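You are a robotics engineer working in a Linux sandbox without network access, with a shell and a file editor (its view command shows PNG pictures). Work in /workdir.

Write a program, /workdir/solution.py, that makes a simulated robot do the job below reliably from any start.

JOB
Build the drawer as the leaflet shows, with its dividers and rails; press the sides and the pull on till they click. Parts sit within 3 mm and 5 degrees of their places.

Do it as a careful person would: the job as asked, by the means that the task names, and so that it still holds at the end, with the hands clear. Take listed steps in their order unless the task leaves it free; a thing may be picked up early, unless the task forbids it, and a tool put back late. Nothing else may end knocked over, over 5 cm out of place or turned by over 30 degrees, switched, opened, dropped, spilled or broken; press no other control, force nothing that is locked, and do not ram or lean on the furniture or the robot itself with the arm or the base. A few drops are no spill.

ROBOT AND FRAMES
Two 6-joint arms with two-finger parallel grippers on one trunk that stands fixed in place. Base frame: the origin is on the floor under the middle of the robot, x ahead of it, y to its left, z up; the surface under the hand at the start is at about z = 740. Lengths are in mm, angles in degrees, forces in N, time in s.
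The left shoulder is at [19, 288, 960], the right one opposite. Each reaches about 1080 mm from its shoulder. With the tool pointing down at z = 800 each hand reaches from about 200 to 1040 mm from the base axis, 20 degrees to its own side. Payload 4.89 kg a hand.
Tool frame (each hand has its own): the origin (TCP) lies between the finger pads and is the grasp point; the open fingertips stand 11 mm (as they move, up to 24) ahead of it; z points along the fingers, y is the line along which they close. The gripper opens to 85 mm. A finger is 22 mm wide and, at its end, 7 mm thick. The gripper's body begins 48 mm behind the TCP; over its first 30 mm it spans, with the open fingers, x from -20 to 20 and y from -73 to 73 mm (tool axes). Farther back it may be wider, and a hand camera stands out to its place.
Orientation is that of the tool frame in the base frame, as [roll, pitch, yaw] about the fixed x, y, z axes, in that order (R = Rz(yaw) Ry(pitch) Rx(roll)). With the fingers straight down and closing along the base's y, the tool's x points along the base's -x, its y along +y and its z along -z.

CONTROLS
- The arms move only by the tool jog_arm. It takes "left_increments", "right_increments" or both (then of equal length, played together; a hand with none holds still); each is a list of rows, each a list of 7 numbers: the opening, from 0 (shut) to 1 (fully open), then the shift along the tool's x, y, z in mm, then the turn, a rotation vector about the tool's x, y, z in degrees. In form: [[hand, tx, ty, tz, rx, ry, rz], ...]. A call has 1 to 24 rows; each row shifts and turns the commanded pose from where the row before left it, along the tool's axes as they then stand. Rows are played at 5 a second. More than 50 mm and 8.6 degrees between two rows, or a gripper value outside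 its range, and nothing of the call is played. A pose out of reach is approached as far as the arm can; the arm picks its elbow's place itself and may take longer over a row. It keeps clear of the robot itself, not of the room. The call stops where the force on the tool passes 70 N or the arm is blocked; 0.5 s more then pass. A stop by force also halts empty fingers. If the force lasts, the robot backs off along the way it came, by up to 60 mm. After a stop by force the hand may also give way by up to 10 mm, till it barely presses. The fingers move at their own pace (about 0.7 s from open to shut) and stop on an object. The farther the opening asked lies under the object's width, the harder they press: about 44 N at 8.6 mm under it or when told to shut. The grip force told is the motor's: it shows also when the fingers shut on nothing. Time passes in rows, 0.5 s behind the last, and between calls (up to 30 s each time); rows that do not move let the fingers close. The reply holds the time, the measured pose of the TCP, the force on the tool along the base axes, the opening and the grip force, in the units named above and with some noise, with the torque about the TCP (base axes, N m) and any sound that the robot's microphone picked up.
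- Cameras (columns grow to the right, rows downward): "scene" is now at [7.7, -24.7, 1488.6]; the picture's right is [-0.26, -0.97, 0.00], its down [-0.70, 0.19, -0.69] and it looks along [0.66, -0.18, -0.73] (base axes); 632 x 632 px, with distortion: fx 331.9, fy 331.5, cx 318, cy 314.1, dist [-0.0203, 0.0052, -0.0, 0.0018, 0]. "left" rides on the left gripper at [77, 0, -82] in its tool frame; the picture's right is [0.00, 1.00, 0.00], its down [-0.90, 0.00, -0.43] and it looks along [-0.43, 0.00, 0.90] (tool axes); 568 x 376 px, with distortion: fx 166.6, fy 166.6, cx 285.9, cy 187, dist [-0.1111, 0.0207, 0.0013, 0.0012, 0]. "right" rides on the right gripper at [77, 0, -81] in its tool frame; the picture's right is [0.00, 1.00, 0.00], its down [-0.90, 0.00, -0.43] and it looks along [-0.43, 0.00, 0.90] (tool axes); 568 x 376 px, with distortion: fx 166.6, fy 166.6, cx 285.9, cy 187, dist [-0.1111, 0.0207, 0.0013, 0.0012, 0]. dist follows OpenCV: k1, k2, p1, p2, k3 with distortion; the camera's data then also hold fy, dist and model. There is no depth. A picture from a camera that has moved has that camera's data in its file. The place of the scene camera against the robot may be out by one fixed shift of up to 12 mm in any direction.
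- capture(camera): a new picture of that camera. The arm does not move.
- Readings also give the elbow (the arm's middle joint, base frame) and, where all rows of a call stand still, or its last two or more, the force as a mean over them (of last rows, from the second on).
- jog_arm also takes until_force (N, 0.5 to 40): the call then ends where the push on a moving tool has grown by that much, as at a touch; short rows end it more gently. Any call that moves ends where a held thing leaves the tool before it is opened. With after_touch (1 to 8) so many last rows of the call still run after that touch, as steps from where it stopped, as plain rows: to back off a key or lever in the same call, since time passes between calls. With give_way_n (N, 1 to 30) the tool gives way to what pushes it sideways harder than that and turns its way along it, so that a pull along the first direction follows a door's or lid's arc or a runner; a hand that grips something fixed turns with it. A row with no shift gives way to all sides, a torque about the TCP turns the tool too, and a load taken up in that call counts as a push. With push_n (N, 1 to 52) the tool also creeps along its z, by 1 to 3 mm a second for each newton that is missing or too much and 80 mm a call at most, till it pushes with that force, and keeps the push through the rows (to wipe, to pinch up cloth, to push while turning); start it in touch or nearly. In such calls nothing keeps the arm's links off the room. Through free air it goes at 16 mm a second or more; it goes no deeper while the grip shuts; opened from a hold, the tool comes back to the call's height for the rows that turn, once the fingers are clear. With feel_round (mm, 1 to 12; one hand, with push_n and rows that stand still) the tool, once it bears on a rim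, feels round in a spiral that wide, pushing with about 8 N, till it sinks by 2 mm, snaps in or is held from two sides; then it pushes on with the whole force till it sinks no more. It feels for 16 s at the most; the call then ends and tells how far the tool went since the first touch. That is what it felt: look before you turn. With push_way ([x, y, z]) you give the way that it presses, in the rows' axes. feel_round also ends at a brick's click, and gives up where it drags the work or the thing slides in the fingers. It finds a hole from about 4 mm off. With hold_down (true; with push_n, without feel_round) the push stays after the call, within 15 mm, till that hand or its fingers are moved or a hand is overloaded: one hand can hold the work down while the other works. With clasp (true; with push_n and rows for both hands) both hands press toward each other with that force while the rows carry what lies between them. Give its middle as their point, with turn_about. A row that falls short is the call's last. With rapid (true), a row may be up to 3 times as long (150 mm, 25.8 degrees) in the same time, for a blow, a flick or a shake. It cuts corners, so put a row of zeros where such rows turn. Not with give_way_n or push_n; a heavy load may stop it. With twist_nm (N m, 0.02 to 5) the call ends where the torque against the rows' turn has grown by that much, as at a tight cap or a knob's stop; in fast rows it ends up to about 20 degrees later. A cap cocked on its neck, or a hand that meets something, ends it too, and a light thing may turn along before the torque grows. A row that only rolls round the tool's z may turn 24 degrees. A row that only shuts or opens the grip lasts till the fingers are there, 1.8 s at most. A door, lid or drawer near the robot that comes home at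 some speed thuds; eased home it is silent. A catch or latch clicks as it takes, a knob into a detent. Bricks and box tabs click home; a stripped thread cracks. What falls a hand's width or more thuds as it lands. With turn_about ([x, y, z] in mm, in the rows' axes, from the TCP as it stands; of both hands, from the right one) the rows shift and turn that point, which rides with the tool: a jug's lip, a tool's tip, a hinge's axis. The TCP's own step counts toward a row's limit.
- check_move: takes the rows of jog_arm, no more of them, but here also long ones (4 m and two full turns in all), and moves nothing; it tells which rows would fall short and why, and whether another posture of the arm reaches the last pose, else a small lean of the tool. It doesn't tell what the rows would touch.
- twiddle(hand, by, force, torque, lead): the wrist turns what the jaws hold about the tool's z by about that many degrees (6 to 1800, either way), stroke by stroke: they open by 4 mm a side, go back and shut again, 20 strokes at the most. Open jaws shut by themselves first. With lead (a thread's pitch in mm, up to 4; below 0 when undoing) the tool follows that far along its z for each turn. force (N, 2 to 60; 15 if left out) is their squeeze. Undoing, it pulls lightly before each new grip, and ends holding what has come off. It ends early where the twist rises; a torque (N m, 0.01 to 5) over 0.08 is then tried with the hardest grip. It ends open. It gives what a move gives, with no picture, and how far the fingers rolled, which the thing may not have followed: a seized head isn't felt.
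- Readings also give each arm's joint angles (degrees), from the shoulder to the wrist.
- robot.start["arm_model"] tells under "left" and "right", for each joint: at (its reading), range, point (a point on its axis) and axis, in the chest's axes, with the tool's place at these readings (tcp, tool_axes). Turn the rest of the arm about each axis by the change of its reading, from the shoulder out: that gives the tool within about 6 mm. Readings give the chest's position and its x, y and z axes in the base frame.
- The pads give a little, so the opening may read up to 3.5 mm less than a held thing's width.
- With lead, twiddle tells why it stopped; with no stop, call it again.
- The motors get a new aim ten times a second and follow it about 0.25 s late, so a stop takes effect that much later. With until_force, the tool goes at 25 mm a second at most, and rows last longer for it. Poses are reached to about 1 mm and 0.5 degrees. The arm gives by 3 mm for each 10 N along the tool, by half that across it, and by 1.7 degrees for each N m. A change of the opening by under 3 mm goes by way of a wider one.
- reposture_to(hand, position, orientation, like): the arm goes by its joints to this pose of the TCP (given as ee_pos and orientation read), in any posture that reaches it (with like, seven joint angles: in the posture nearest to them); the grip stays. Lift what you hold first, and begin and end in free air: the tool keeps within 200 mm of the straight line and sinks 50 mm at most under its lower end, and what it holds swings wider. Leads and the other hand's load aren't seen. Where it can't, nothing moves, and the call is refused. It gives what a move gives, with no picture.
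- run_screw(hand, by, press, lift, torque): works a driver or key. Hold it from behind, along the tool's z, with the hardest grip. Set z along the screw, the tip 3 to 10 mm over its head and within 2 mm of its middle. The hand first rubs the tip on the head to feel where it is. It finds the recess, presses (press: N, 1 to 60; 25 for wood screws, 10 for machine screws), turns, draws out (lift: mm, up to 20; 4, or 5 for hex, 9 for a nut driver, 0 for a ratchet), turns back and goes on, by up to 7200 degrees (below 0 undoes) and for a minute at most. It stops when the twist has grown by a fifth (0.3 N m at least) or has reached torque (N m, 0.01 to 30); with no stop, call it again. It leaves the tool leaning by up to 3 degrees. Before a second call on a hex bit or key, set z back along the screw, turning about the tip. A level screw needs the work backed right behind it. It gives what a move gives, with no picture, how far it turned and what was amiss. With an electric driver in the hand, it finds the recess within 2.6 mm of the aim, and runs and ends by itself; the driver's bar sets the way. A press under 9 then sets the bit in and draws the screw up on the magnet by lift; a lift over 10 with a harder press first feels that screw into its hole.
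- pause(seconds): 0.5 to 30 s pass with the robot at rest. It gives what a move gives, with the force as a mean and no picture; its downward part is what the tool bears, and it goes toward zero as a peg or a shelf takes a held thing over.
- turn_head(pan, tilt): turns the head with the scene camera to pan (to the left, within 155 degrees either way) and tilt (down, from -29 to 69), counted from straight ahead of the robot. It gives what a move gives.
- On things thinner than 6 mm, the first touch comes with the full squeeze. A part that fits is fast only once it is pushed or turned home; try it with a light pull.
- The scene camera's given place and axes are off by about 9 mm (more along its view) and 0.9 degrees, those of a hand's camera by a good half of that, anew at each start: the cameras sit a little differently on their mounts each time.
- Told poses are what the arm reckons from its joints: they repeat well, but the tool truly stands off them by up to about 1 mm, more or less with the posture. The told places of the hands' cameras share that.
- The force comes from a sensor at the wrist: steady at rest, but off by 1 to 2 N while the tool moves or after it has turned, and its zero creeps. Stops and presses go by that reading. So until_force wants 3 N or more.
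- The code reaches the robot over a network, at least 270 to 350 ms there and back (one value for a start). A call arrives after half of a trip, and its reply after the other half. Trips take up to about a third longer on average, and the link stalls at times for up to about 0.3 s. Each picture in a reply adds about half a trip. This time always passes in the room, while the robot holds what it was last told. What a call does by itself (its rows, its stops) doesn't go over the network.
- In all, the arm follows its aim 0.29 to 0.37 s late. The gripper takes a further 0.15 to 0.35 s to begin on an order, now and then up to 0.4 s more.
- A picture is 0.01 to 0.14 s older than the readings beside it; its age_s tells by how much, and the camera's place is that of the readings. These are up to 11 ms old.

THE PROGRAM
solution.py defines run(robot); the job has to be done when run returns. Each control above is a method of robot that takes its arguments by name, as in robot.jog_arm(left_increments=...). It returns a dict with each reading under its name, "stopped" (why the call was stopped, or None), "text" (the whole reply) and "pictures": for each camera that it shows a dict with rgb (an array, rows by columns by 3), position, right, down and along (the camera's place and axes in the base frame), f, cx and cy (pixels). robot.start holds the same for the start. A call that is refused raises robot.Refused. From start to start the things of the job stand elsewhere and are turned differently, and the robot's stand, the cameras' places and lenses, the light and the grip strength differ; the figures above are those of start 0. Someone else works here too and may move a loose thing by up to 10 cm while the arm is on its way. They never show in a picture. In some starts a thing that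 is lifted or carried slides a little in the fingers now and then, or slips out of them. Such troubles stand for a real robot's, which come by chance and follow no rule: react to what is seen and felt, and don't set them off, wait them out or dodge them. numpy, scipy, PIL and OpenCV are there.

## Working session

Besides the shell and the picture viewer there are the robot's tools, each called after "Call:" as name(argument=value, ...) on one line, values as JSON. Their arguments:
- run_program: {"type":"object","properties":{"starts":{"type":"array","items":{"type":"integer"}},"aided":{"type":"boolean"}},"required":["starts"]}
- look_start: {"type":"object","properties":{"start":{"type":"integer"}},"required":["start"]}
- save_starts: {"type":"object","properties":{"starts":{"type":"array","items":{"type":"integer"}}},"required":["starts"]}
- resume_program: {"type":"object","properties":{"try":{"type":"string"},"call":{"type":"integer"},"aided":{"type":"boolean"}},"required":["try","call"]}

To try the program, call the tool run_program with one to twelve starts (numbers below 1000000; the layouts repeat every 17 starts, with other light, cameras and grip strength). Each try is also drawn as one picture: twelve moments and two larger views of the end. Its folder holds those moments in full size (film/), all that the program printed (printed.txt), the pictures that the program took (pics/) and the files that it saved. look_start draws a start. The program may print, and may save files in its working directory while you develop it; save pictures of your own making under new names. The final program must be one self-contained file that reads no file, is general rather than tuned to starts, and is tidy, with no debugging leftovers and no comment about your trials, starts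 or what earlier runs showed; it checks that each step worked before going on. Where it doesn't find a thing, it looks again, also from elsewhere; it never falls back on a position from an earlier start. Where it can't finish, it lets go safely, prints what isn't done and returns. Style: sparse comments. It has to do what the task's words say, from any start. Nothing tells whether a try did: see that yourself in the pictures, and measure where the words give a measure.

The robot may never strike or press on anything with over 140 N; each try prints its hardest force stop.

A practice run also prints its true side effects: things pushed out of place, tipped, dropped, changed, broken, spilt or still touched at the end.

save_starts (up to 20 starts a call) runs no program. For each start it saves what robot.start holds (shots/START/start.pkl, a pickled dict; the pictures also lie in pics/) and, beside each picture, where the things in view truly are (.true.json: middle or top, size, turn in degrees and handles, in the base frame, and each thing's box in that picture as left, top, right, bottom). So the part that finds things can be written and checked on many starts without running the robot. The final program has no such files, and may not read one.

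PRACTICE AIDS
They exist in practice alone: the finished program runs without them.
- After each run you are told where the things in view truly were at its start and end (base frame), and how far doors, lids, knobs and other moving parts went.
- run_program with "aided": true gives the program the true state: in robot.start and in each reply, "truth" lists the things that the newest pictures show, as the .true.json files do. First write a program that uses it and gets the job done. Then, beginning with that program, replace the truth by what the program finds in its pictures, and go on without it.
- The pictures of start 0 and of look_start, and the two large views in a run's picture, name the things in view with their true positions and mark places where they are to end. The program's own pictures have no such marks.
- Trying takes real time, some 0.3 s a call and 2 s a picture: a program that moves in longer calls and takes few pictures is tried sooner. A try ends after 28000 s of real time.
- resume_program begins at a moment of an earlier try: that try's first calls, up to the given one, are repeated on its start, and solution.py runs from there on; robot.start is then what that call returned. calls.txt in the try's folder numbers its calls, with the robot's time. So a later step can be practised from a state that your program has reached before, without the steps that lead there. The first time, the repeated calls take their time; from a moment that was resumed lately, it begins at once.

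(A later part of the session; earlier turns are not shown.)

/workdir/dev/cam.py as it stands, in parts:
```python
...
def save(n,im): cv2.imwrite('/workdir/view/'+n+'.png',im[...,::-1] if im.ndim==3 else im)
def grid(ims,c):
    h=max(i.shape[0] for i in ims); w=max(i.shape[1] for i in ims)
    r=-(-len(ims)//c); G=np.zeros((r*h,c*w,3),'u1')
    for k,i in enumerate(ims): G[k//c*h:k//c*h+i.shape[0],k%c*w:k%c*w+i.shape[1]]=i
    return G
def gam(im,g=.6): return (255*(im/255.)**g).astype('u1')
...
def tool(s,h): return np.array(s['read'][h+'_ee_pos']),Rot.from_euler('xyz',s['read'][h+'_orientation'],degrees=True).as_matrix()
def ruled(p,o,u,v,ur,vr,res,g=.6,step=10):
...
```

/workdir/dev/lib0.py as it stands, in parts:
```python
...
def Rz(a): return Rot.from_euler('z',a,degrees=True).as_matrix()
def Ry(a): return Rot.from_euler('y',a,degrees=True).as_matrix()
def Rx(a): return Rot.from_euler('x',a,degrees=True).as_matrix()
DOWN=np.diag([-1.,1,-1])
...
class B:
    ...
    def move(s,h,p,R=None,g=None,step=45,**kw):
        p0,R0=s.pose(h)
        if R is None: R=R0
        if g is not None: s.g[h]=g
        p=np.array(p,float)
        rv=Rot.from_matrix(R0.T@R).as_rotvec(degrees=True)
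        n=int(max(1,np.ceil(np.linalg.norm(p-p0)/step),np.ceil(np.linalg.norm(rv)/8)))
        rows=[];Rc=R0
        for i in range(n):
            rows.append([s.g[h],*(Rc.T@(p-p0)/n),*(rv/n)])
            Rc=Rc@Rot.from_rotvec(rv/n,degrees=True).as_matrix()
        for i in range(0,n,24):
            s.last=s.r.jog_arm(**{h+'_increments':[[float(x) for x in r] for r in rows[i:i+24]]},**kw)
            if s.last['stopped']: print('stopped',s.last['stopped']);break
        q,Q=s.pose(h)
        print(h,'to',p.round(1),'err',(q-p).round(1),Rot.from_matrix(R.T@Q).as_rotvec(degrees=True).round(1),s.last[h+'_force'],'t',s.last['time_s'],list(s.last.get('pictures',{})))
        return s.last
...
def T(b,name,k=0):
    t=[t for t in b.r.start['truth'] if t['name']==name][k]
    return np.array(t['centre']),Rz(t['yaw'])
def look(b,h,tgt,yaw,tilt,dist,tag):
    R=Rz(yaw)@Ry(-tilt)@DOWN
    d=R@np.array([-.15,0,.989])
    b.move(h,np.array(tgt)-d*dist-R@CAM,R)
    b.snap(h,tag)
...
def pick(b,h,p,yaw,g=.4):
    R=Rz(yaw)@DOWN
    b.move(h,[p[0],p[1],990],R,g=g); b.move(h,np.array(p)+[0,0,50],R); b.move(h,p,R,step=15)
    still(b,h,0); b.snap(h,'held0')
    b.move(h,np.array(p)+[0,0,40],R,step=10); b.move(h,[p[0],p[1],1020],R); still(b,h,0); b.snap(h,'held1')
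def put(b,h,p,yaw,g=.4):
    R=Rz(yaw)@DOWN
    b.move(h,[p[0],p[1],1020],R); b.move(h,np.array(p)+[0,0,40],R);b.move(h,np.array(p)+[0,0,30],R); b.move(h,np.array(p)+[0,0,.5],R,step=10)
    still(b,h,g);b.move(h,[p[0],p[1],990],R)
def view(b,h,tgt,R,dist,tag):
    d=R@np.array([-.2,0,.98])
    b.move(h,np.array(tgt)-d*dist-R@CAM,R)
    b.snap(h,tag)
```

View /workdir/view/a.png

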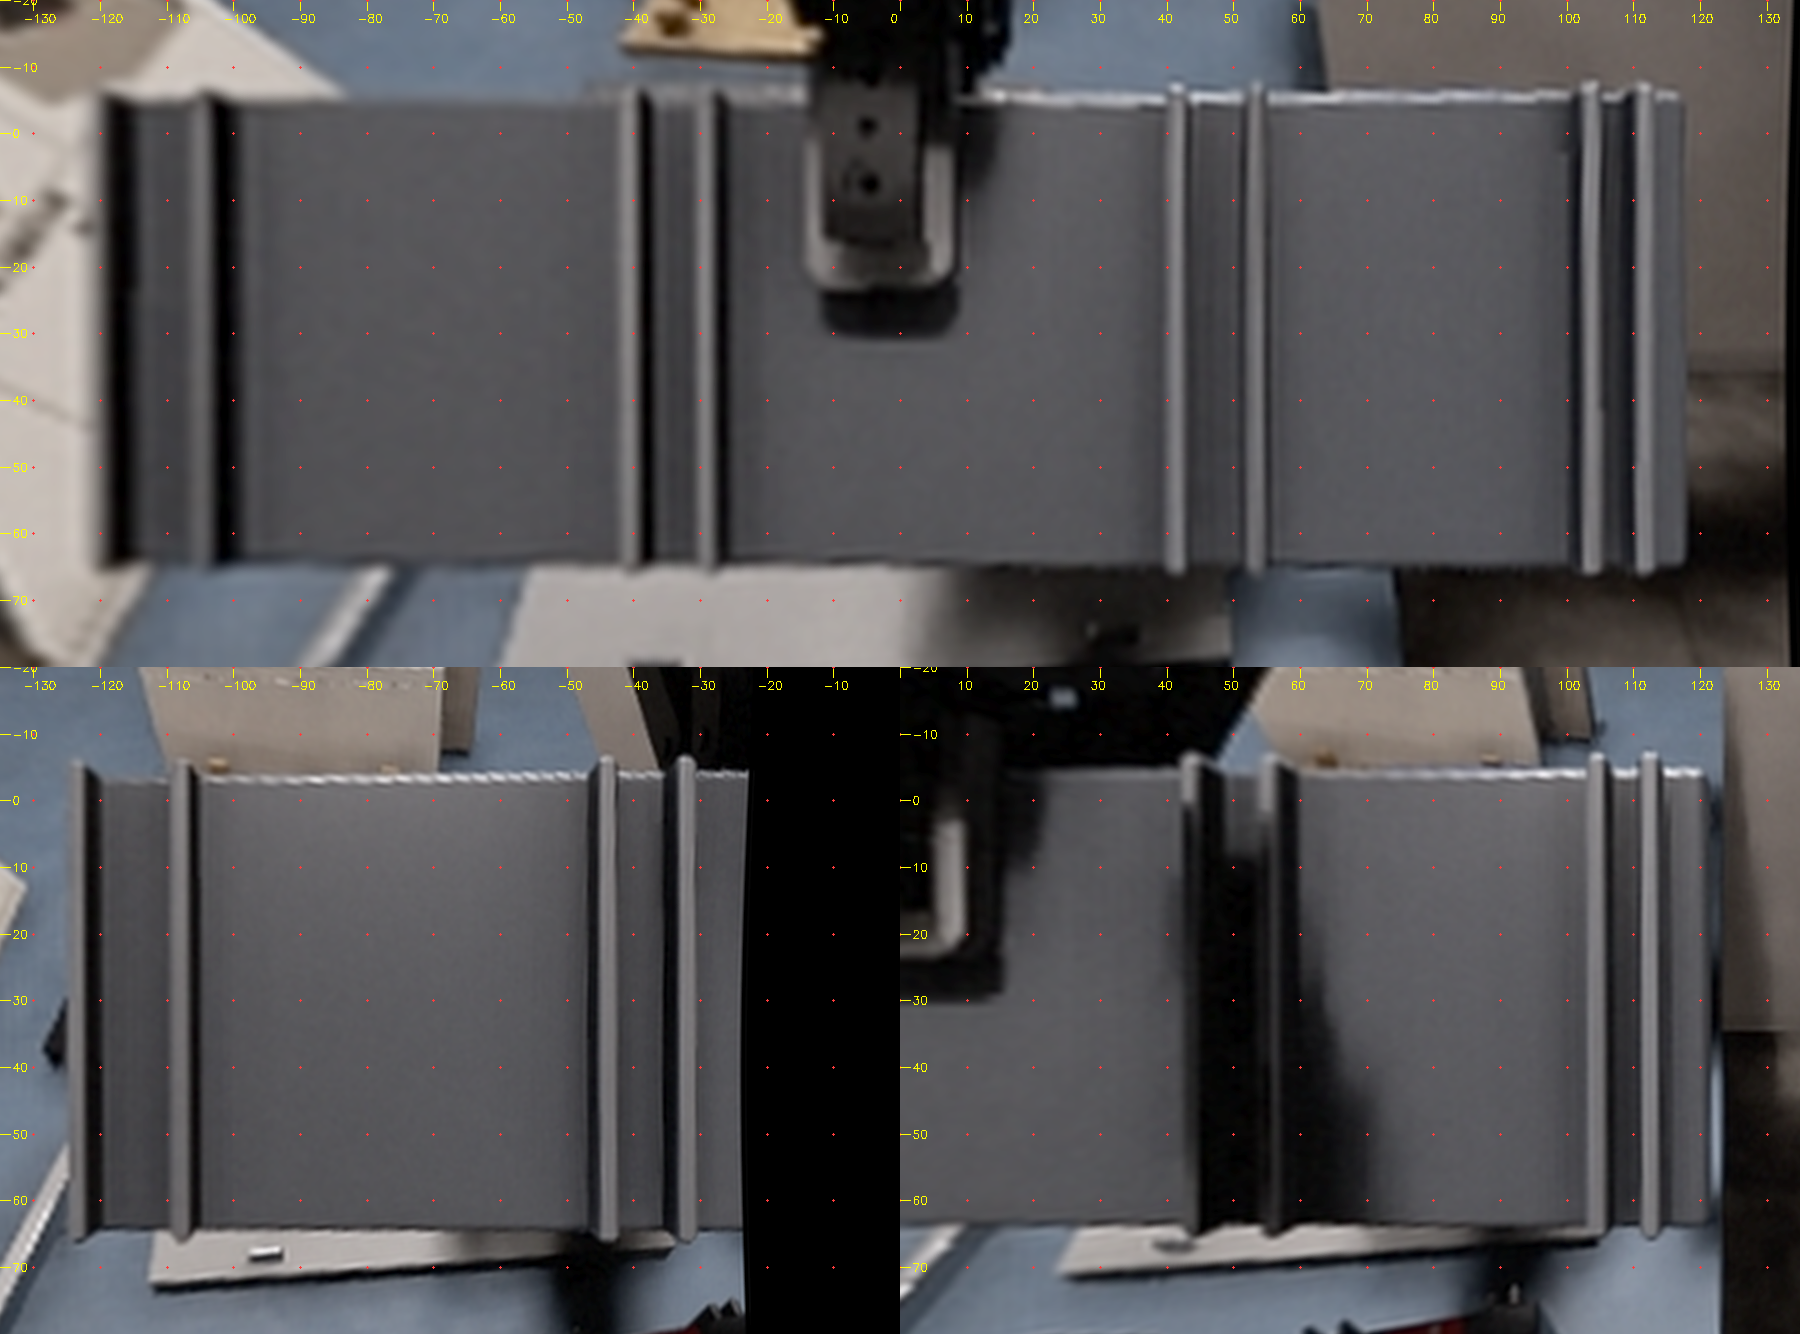

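View /workdir/view/b.png

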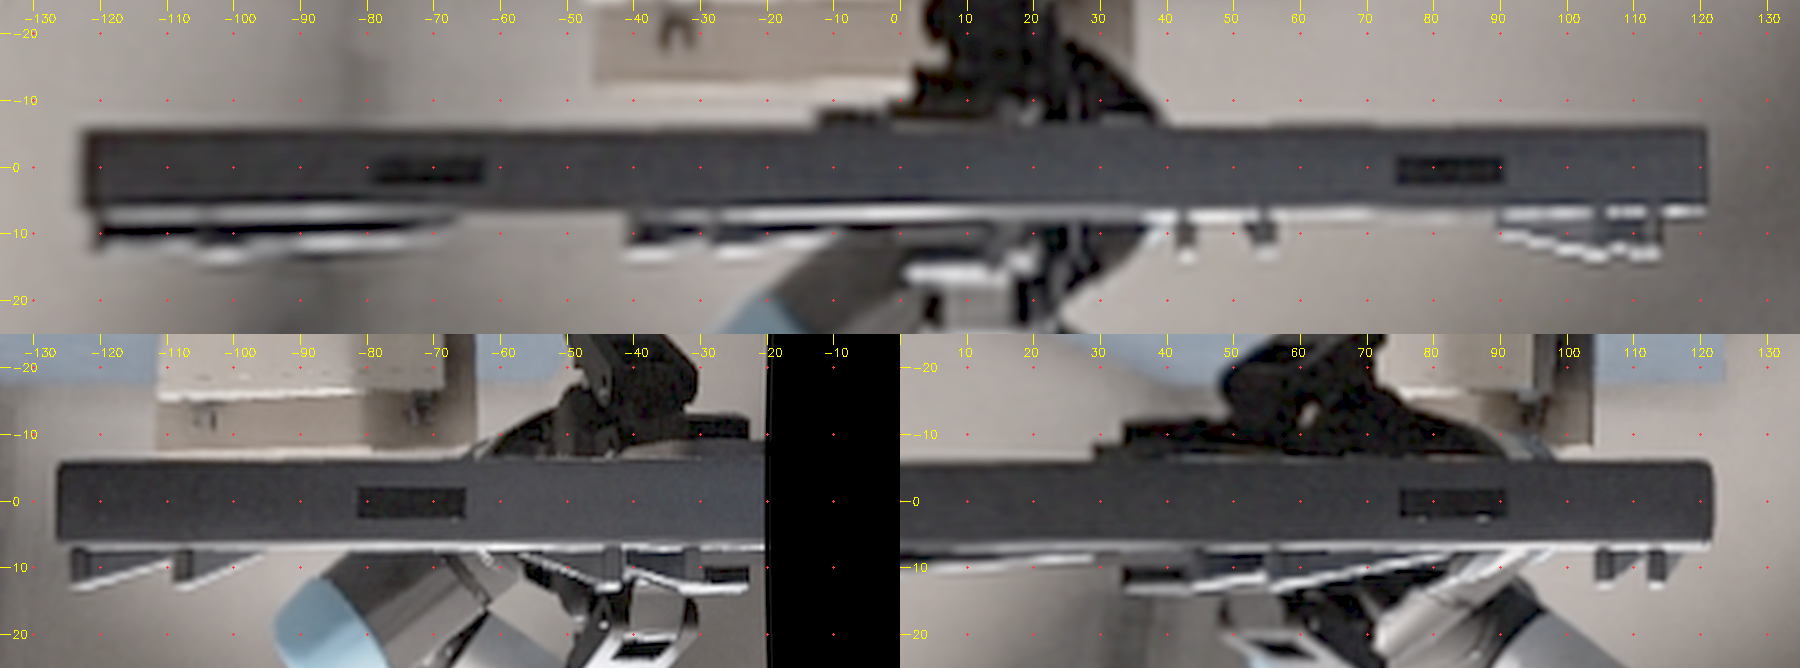

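```bash
cd /workdir; sed -i "s/^        print(h,'to'/        if np.abs(q-p).max()>3: print(h,'to'/" dev/lib0.py; cat > dev/ex1.py <<'E'
def run(robot):
    b=B(robot)
    b.move('right',[520,-560,1050])
    c,Q=T(b,'drawer bottom')
    h='left'
    for yaw,tilt,d in ((0,0,260),(-80,0,260),(-80,20,300),(0,0,330),(70,0,260),(0,-15,240),(0,20,260)):
        look(b,h,c,yaw,tilt,d,'cal')
    look(b,h,c+[0,0,100],0,0,200,'x')
    t=c+Q@[128,-85,8]
    view(b,h,t+[0,0,100],Rx(-50)@DOWN,115,'x');view(b,h,t,Rx(-50)@DOWN,118,'tab')
    view(b,h,t+[0,0,100],Rx(-50)@DOWN,115,'x')
    t=c+Q@[-128,74,8]
    view(b,h,t+[0,0,100],Ry(-35)@DOWN,130,'x');view(b,h,t,Ry(-35)@DOWN,130,'tab')
    view(b,h,t+[0,0,100],Ry(-35)@DOWN,130,'x')
    b.move('left',[500,400,1050],DOWN)
    P=np.array([620,-100,1040.])
    H=Rx(50)@DOWN; V=Rx(-40)@DOWN
    c,Q=T(b,'drawer front'); p=c+Q@[0,-8,61]
    pick(b,'right',p,-5)
    b.move('right',P+[0,-150,0],H);b.move('right',P,H)
    view(b,'left',P+H@[0,10,60],V,230,'front face')
    for x in(-115,115): view(b,'left',P+H@[x,25,60],V,125,'front face%d'%x)
    view(b,'left',P+H@[115,25,90],V@Rx(25),125,'front low')
    view(b,'left',P+H@[115,25,30],V@Rx(-25),125,'front high')
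    view(b,'left',P+H@[0,10,60],V,330,'x')
    P2=P+[0,-120,0]
    H2=Rx(30)@Rz(-80)@DOWN
    b.move('right',P2,H2)
    view(b,'left',P2+H2@[150,15,60],Rx(-60)@DOWN,120,'front end')
    view(b,'left',P2+H2@[150,15,60],Rx(-60)@DOWN,260,'x')
    b.move('right',P2,DOWN); b.move('right',P2,Rx(60)@DOWN)
    view(b,'left',P2+Rx(60)@DOWN@[115,15,128],Rx(-100)@DOWN,125,'front under')
    b.move('left',[500,400,1050],DOWN)
    b.move('right',P2,DOWN)
    put(b,'right',p,-5)
    b.save()
    c,Q=T(b,'drawer back'); p=c+[0,0,52]
    pick(b,'right',p,-5,.35)
    b.move('right',P+[0,-150,0],H);b.move('right',P,H)
    view(b,'left',P+H@[0,6,50],V,200,'back face')
    view(b,'left',P+H@[100,6,15],V,112,'back pocket')
    view(b,'left',P+H@[100,6,80],V,112,'back low')
    b.move('left',[500,400,1050],DOWN)
    b.move('right',P2,DOWN)
    put(b,'right',p,-5,.35)
    for nm in('cross divider','long divider'):
        c,Q=T(b,nm); p=c+[0,0,30]
        pick(b,'right',p,11,.3)
        b.move('right',P+[0,-50,0],H);b.move('right',P,H)
        view(b,'left',P+H@[0,4,30],V,190,nm)
        view(b,'left',P+H@[70,4,30],V,108,nm)
        view(b,'left',P+H@[-70,4,30],V,108,nm)
        b.move('left',[500,500,1050],DOWN)
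        b.move('right',P,DOWN)
        put(b,'right',p,11,.3)
        b.save()
    c,Q=T(b,'edge pull'); p=c+[0,0,15]
    pick(b,'right',p,-92,.8)
    H2=Rx(30)@Rz(-90)@DOWN
    b.move('right',P,H2)
    view(b,'left',P+H2@[60,0,15],Rx(-60)@DOWN,112,'pull end')
    view(b,'left',P+H2@[60,0,15],Rx(-90)@DOWN,130,'pull end')
    b.save()
E
cat dev/lib0.py dev/ex1.py > solution.py; python3 - <<'E'
import sys; sys.path.insert(0,'dev')
from cam import *; from lib0 import *
S=pickle.load(open('runs/006_start0/shots.pkl','rb'))
for s in S[::4]:
    p,R=tool(s,s['cam'])
    print(s['cam'],(R.T@(s['position']-p)).round(2),(R.T@s['along']).round(4),(R.T@s['right']).round(4))
E
```

```text
right [ 77.94   0.7  -81.46] [-4.308e-01 -4.000e-04  9.024e-01] [-1.2e-03  1.0e+00 -2.0e-04]
right [ 78.12   0.63 -80.97] [-4.297e-01  2.000e-04  9.029e-01] [1.3e-03 1.0e+00 5.0e-04]
right [ 77.71   0.57 -81.2 ] [-0.4299 -0.      0.9029] [-1.3e-03  1.0e+00 -6.0e-04]
right [ 77.36   0.96 -81.44] [-0.4279 -0.0014  0.9039] [-5.0e-04  1.0e+00  1.4e-03]
right [ 77.74   0.74 -81.36] [-4.304e-01 -8.000e-04  9.027e-01] [-4.e-04  1.e+00  7.e-04]
right [ 78.2   0.6 -81.2] [-4.296e-01 -3.000e-04  9.030e-01] [4.e-04 1.e+00 5.e-04]
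right [ 77.93   0.74 -81.1 ] [-0.4319  0.0014  0.9019] [-5.0e-04  1.0e+00 -1.7e-03]
right [ 78.3    0.79 -81.4 ] [-4.301e-01  1.000e-04  9.028e-01] [-1.4e-03  1.0e+00 -8.0e-04]
right [ 78.26   0.79 -81.73] [-0.4298 -0.0016  0.903 ] [-0.0011  1.      0.0012]
left [ 77.4    0.29 -80.4 ] [-4.298e-01  6.000e-04  9.029e-01] [ 4.e-04  1.e+00 -3.e-04]
left [ 77.2   0.4 -80.8] [-4.294e-01 -6.000e-04  9.031e-01] [-1.e-03  1.e+00  1.e-04]
```

Call:
run_program(starts=[0], aided=true)

```text
start 0: the program ran to its end; ended at 272 s after 159 calls; force stops 0; side effects: drawer pull is still touched; picture: runs/008_start0/film.png
truly, at the start (base frame, mm): drawer bottom middle [690.0, -221.0, 754.0], turned -86.0 degrees; drawer back middle [771.0, -534.0, 799.0], turned -5.0 degrees; drawer front middle [765.0, -596.0, 816.0], turned -5.0 degrees; cross divider middle [671.0, 37.0, 779.0], turned 11.0 degrees; long divider middle [653.0, 128.0, 779.0], turned 11.0 degrees; cross divider middle [662.0, 83.0, 779.0], turned 11.0 degrees; long divider middle [645.0, 173.0, 779.0], turned 11.0 degrees; gallery rail middle [873.0, -65.0, 749.0], turned 171.0 degrees; gallery rail middle [760.0, -407.0, 749.0], turned -91.0 degrees; left drawer side middle [681.0, -15.0, 786.0], turned -79.0 degrees; right drawer side middle [776.0, -469.0, 786.0], turned -95.0 degrees; edge pull middle [873.0, -273.0, 749.0], turned -92.0 degrees; board rack middle [663.0, 81.0, 753.0], turned -79.0 degrees; board rack middle [770.0, -538.0, 753.0], turned -95.0 degrees
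truly, at the end (base frame, mm): drawer bottom middle [691.0, -223.0, 754.0], turned -86.0 degrees; drawer back middle [771.0, -534.0, 799.0], turned -5.0 degrees; drawer front middle [764.0, -596.0, 816.0], turned -5.0 degrees; cross divider middle [672.0, 37.0, 779.0], turned 11.0 degrees; long divider middle [656.0, 128.0, 779.0], turned 11.0 degrees; cross divider middle [665.0, 82.0, 779.0], turned 11.0 degrees; long divider middle [642.0, 174.0, 779.0], turned 11.0 degrees; gallery rail middle [873.0, -65.0, 749.0], turned 171.0 degrees; gallery rail middle [760.0, -407.0, 749.0], turned -91.0 degrees; left drawer side middle [683.0, -15.0, 786.0], turned -79.0 degrees; right drawer side middle [776.0, -469.0, 786.0], turned -95.0 degrees; edge pull middle [620.0, -92.0, 1028.0], turned -90.0 degrees; board rack middle [665.0, 80.0, 753.0], turned -79.0 degrees
left to [ 728.  -221.   929.6] err [-13.9  24.6   3.2] [ 0.  -0.1  0.1] [-0.2, 0.2, 0.9] t 4.9 []
left to [ 696.6 -258.4  929.6] err [13.9 54.6  2.4] [ -0.2  -0.6 -67.9] [-0.2, 0.8, -0.6] t 6.7 []
left to [ 717.5 -221.   998.9] err [-9.2 10.1 -7.3] [ 3.4 -3.9 17.9] [-1.1, 0.3, -0.7] t 13.2 []
left to [ 769.9 -221.   893.9] err [-53.8  30.   27. ] [  7.5 -10.3 -54.1] [3.4, -2.3, 3.7] t 18.9 []
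left to [ 737.  -221.   970.3] err [-24.4   0.6 -12.9] [ 0.3 -6.7  0.1] [-0.3, 0.0, 0.5] t 24.0 []
left to [ 667.5 -328.5  783.9] err [0.7 0.6 7.5] [-0.6 -0.1  0.3] [0.2, 1.1, 14.9] t 28.7 []
left to [ 668.1 -330.7  882.1] err [-0.1  0.7 -8.1] [ 0.9  0.2 -0.2] [-0.3, -2.0, -1.7] t 30.7 []
grip 18.0 43.7 [-0.5, -0.1, 0.4]
grip 18.0 43.6 [0.0, 0.0, -5.2]
left to [557.  -61.3 981.9] err [-1.  -0.3  5.9] [-0.1  0.   0.6] [-0.8, -2.6, -2.9] t 93.8 []
left to [ 500.  400. 1050.] err [ 4.   1.4 -6.3] [0.3 0.5 0.2] [0.3, -0.5, 0.3] t 98.7 []
right to [ 764.3 -604.  1020. ] err [1.5 0.7 3.1] [ 0.3 -0.1 -0.3] [-0.3, -0.3, -5.3] t 105.1 []
grip 34.4 0.1 [0.0, 0.4, 0.5]
grip 12.0 43.6 [-0.5, 0.0, 0.2]
grip 12.0 43.8 [-0.1, 0.0, -2.0]
grip 29.6 0.0 [-0.1, -0.3, 0.5]
right to [671.  37. 990.] err [-0.7 -0.3 -3.2] [0.5 0.  0.2] [0.1, -0.1, 0.6] t 161.2 []
grip 8.0 44.3 [0.0, -1.6, 0.5]
grip 8.0 44.3 [0.3, -0.3, -0.4]
grip 26.0 0.1 [0.0, 0.2, 0.6]
grip 8.0 43.7 [0.7, -1.0, 0.6]
grip 8.0 44.0 [-0.2, 0.0, -0.3]
grip 26.0 0.1 [0.4, 0.3, 0.3]
grip 46.4 43.3 [-2.3, 1.4, -0.7]
grip 46.4 43.9 [-2.3, 1.0, -2.0]
```

```bash
cd /workdir; python3 - <<'E'
import sys; sys.path.insert(0,'dev')
from cam import *; from lib0 import *
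S=pickle.load(open('runs/008_start0/shots.pkl','rb'))
print([(i,s['tag']) for i,s in enumerate(S)])
for i in(0,1,5): print([l for l in S[i]['read']['text'].split('\n') if not l.startswith(('right','chest','head'))])
L=[s for s in S if s['tag'].startswith(('tab','front','back','pull'))]
save('a',grid([gam(s['rgb'],.5) for s in L],3))
E
```

```text
[(0, 'cal'), (1, 'cal'), (2, 'cal'), (3, 'cal'), (4, 'cal'), (5, 'cal'), (6, 'cal'), (7, 'x'), (8, 'x'), (9, 'tab'), (10, 'x'), (11, 'x'), (12, 'tab'), (13, 'x'), (14, 'held0'), (15, 'held1'), (16, 'front face'), (17, 'front face-115'), (18, 'front face115'), (19, 'front low'), (20, 'front high'), (21, 'x'), (22, 'front end'), (23, 'x'), (24, 'front under'), (25, 'held0'), (26, 'held1'), (27, 'back face'), (28, 'back pocket'), (29, 'back low'), (30, 'held0'), (31, 'held1'), (32, 'cross divider'), (33, 'cross divider'), (34, 'cross divider'), (35, 'held0'), (36, 'held1'), (37, 'long divider'), (38, 'long divider'), (39, 'long divider'), (40, 'held0'), (41, 'held1'), (42, 'pull end'), (43, 'pull end')]
['time_s: 4.9', 'left_ee_pos: [714.1, -196.4, 932.8]', 'left_orientation: [-180.0, 0.1, 179.9]', 'left_force: [-0.2, 0.2, 0.9]', 'left_wrist_torque: [-0.04, -0.03, -0.01]', 'left_finger_gap: 85.2', 'left_grip_force: 0.1', 'left_joint angles: [34.7, 74.3, 0.0, 1.1, 75.5, 90.0, 34.6]', 'left_elbow: [392.2, 181.1, 1075.1]', 'left hand out of reach, approached as far as the arm can: row 9 (row 9: joint 3 at its end (1 is at the shoulder); short by 29.0 mm and 0.0 degrees)', "left joints allow a turn about the tool's z of: [210.0, -140.0]"]
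['time_s: 6.7', 'left_ee_pos: [710.5, -203.8, 932.0]', 'left_orientation: [-179.8, 0.6, 167.9]', 'left_force: [-0.2, 0.8, -0.6]', 'left_wrist_torque: [-0.11, -0.02, 0.0]', 'left_finger_gap: 85.2', 'left_grip_force: 0.1', 'left_joint angles: [35.3, 74.3, 0.0, 1.2, 76.1, 90.1, 23.2]', 'left_elbow: [390.0, 178.0, 1075.0]', 'left hand out of reach, approached as far as the arm can: row 2 (row 2: joint 3 at its end (1 is at the shoulder); short by 5.0 mm and 4.0 degrees)', "left joints allow a turn about the tool's z of: [190.0, -150.0]"]
['time_s: 18.9', 'left_ee_pos: [716.1, -191.0, 920.9]', 'left_orientation: [178.8, -3.2, -125.4]', 'left_force: [3.4, -2.3, 3.7]', 'left_wrist_torque: [0.32, 0.43, -0.07]', 'left_finger_gap: 85.2', 'left_grip_force: 0.1', 'left_joint angles: [33.5, 72.9, 0.0, 5.4, 77.0, 86.8, 88.0]', 'left_elbow: [395.1, 190.1, 1085.1]', 'left hand out of reach, approached as far as the arm can: row 3 (row 3: joint 3 at its end (1 is at the shoulder); short by 11.0 mm and 8.0 degrees)', "left joints allow a turn about the tool's z of: [260.0, -80.0]"]
```

View /workdir/view/a.png

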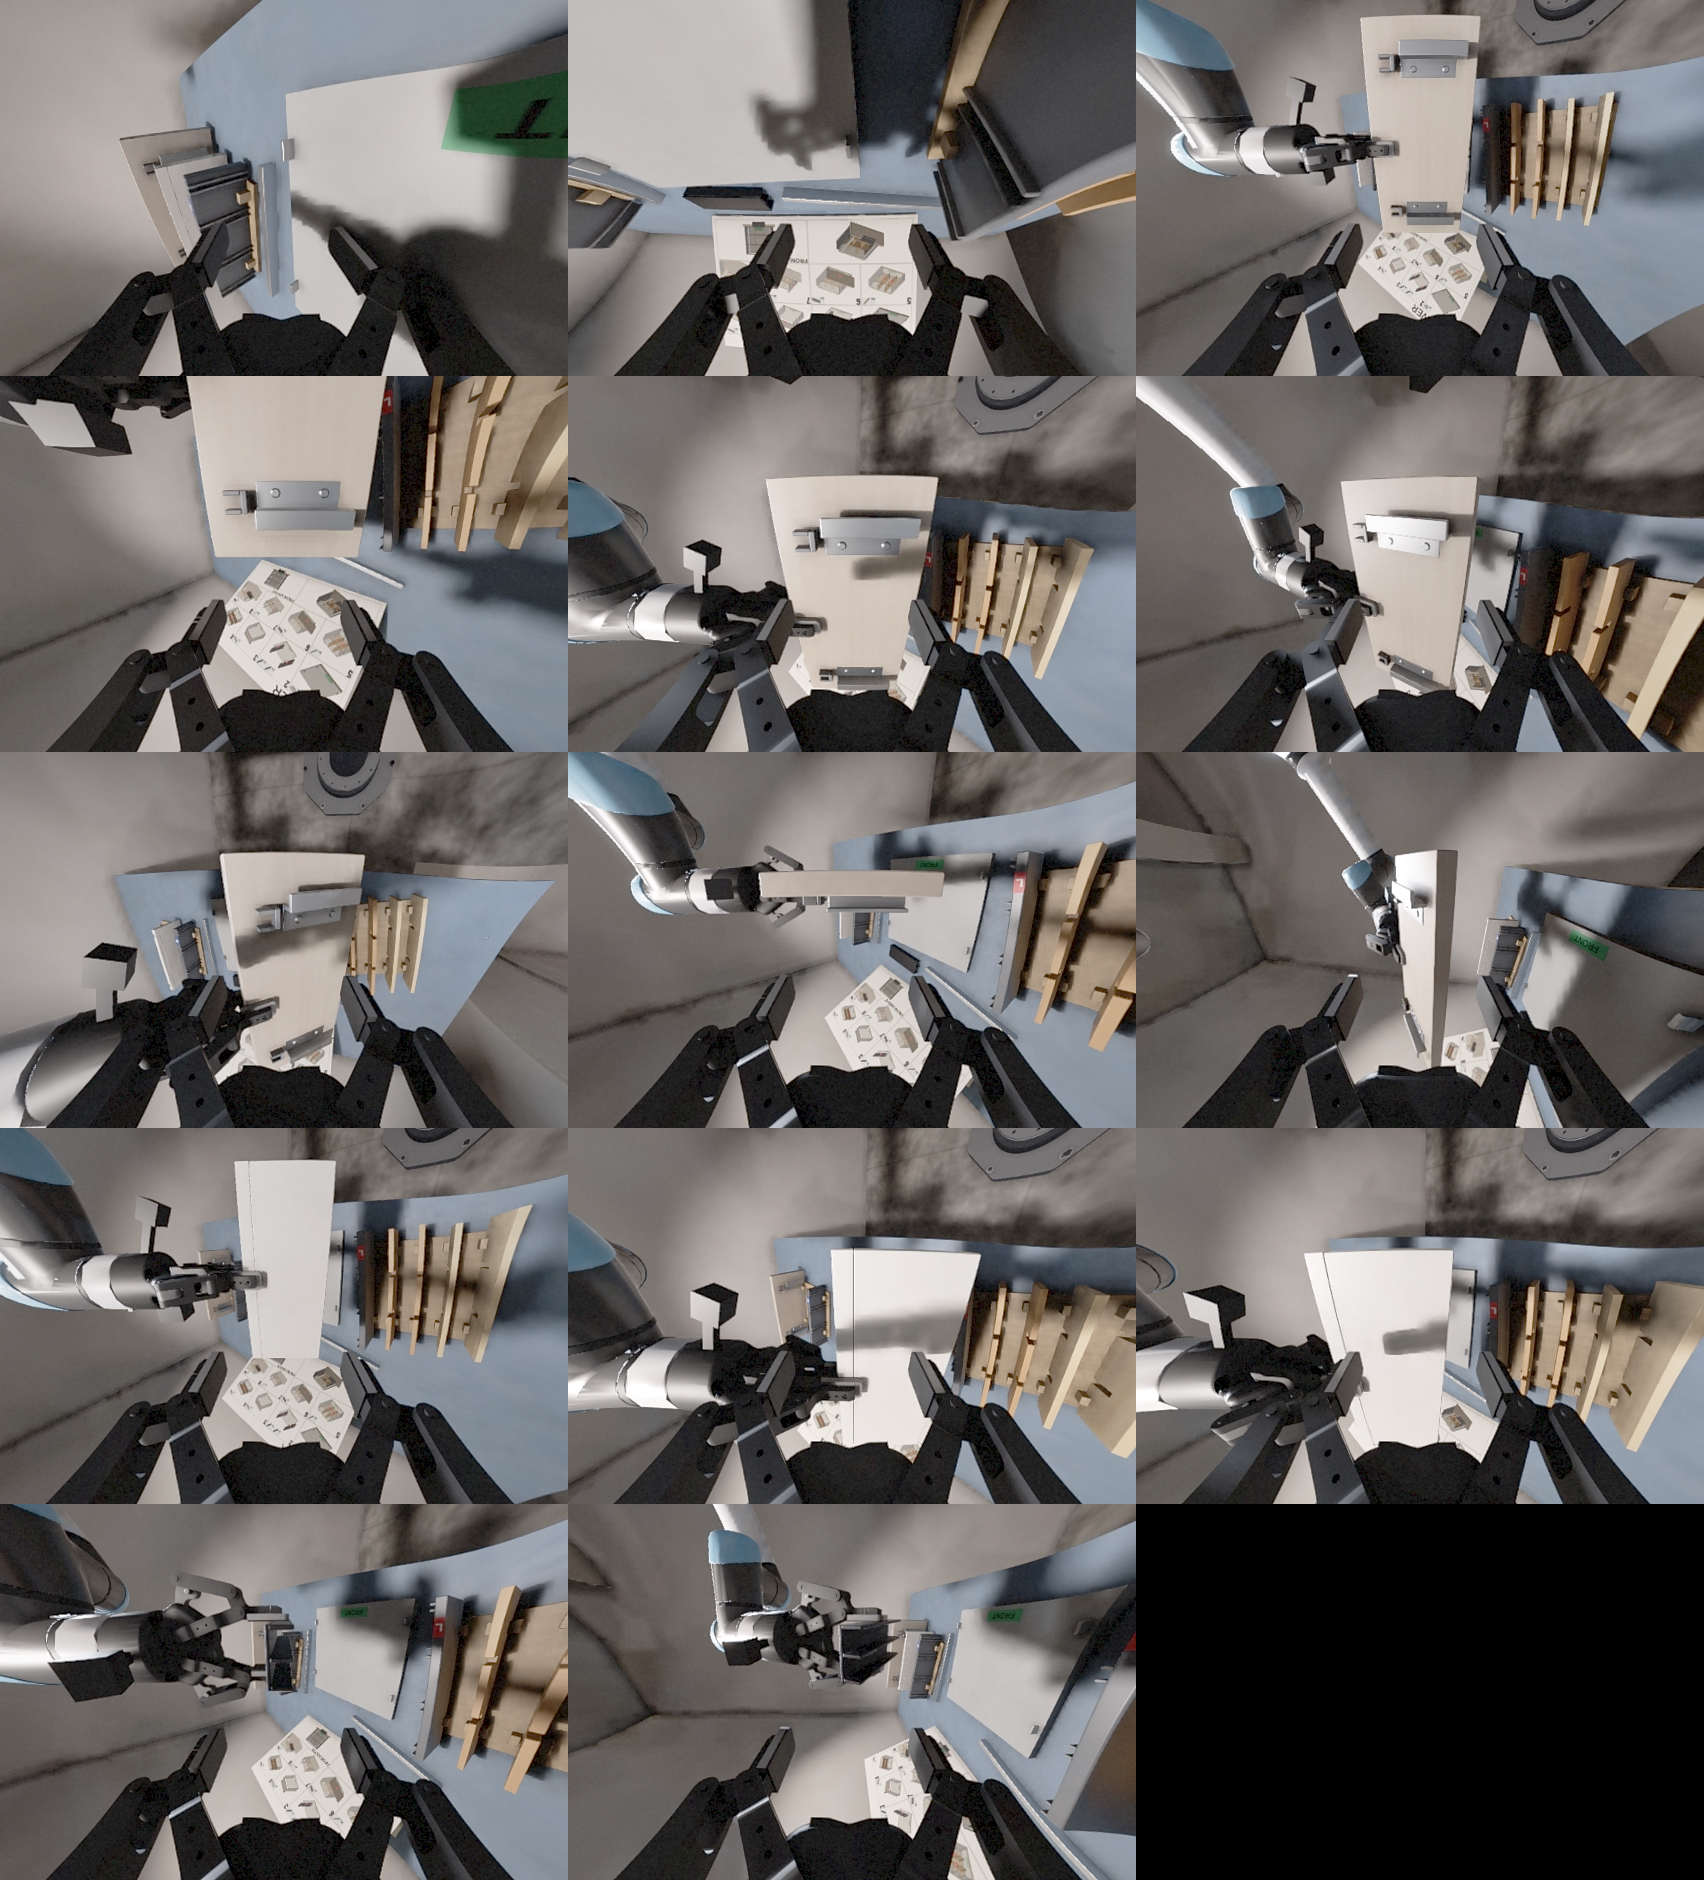

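```bash
cd /workdir; python3 - <<'E'
import sys; sys.path.insert(0,'dev')
from cam import *; from lib0 import *
S=pickle.load(open('runs/008_start0/shots.pkl','rb'))
def z(i,x,y,w,h,k,g=.55): return gam(cv2.resize(S[i]['rgb'][y:y+h,x:x+w],None,fx=k,fy=k,interpolation=cv2.INTER_LANCZOS4),g)
save('a',grid([z(9,265,128,48,40,12),z(12,258,125,48,40,12),z(42,245,110,96,80,6),z(43,250,110,96,80,6),z(19,205,115,96,80,6,.7),z(24,225,110,96,80,6,.7),z(22,250,105,96,80,6),z(20,245,125,96,80,6),z(17,215,95,96,80,6,.8)],3))
ims=[]
for i,ur in((32,(-135,135)),(37,(-135,135))):
    p,R=tool(S[i],'right')
    ims.append(ruled(S[i],p+R@[0,4,0],R[:,0],R[:,2],ur,(-12,70),.15,.8))
for j in(33,38):
    r=[]
    for i,ur in((j+1,(-135,0)),(j,(0,135))):
        p,R=tool(S[i],'right')
        r.append(ruled(S[i],p+R@[0,4,0],R[:,0],R[:,2],ur,(-12,70),.15,.8))
    ims.append(np.hstack(r))
save('b',np.vstack(ims[2:]))
E
```

```text
(no output)
```

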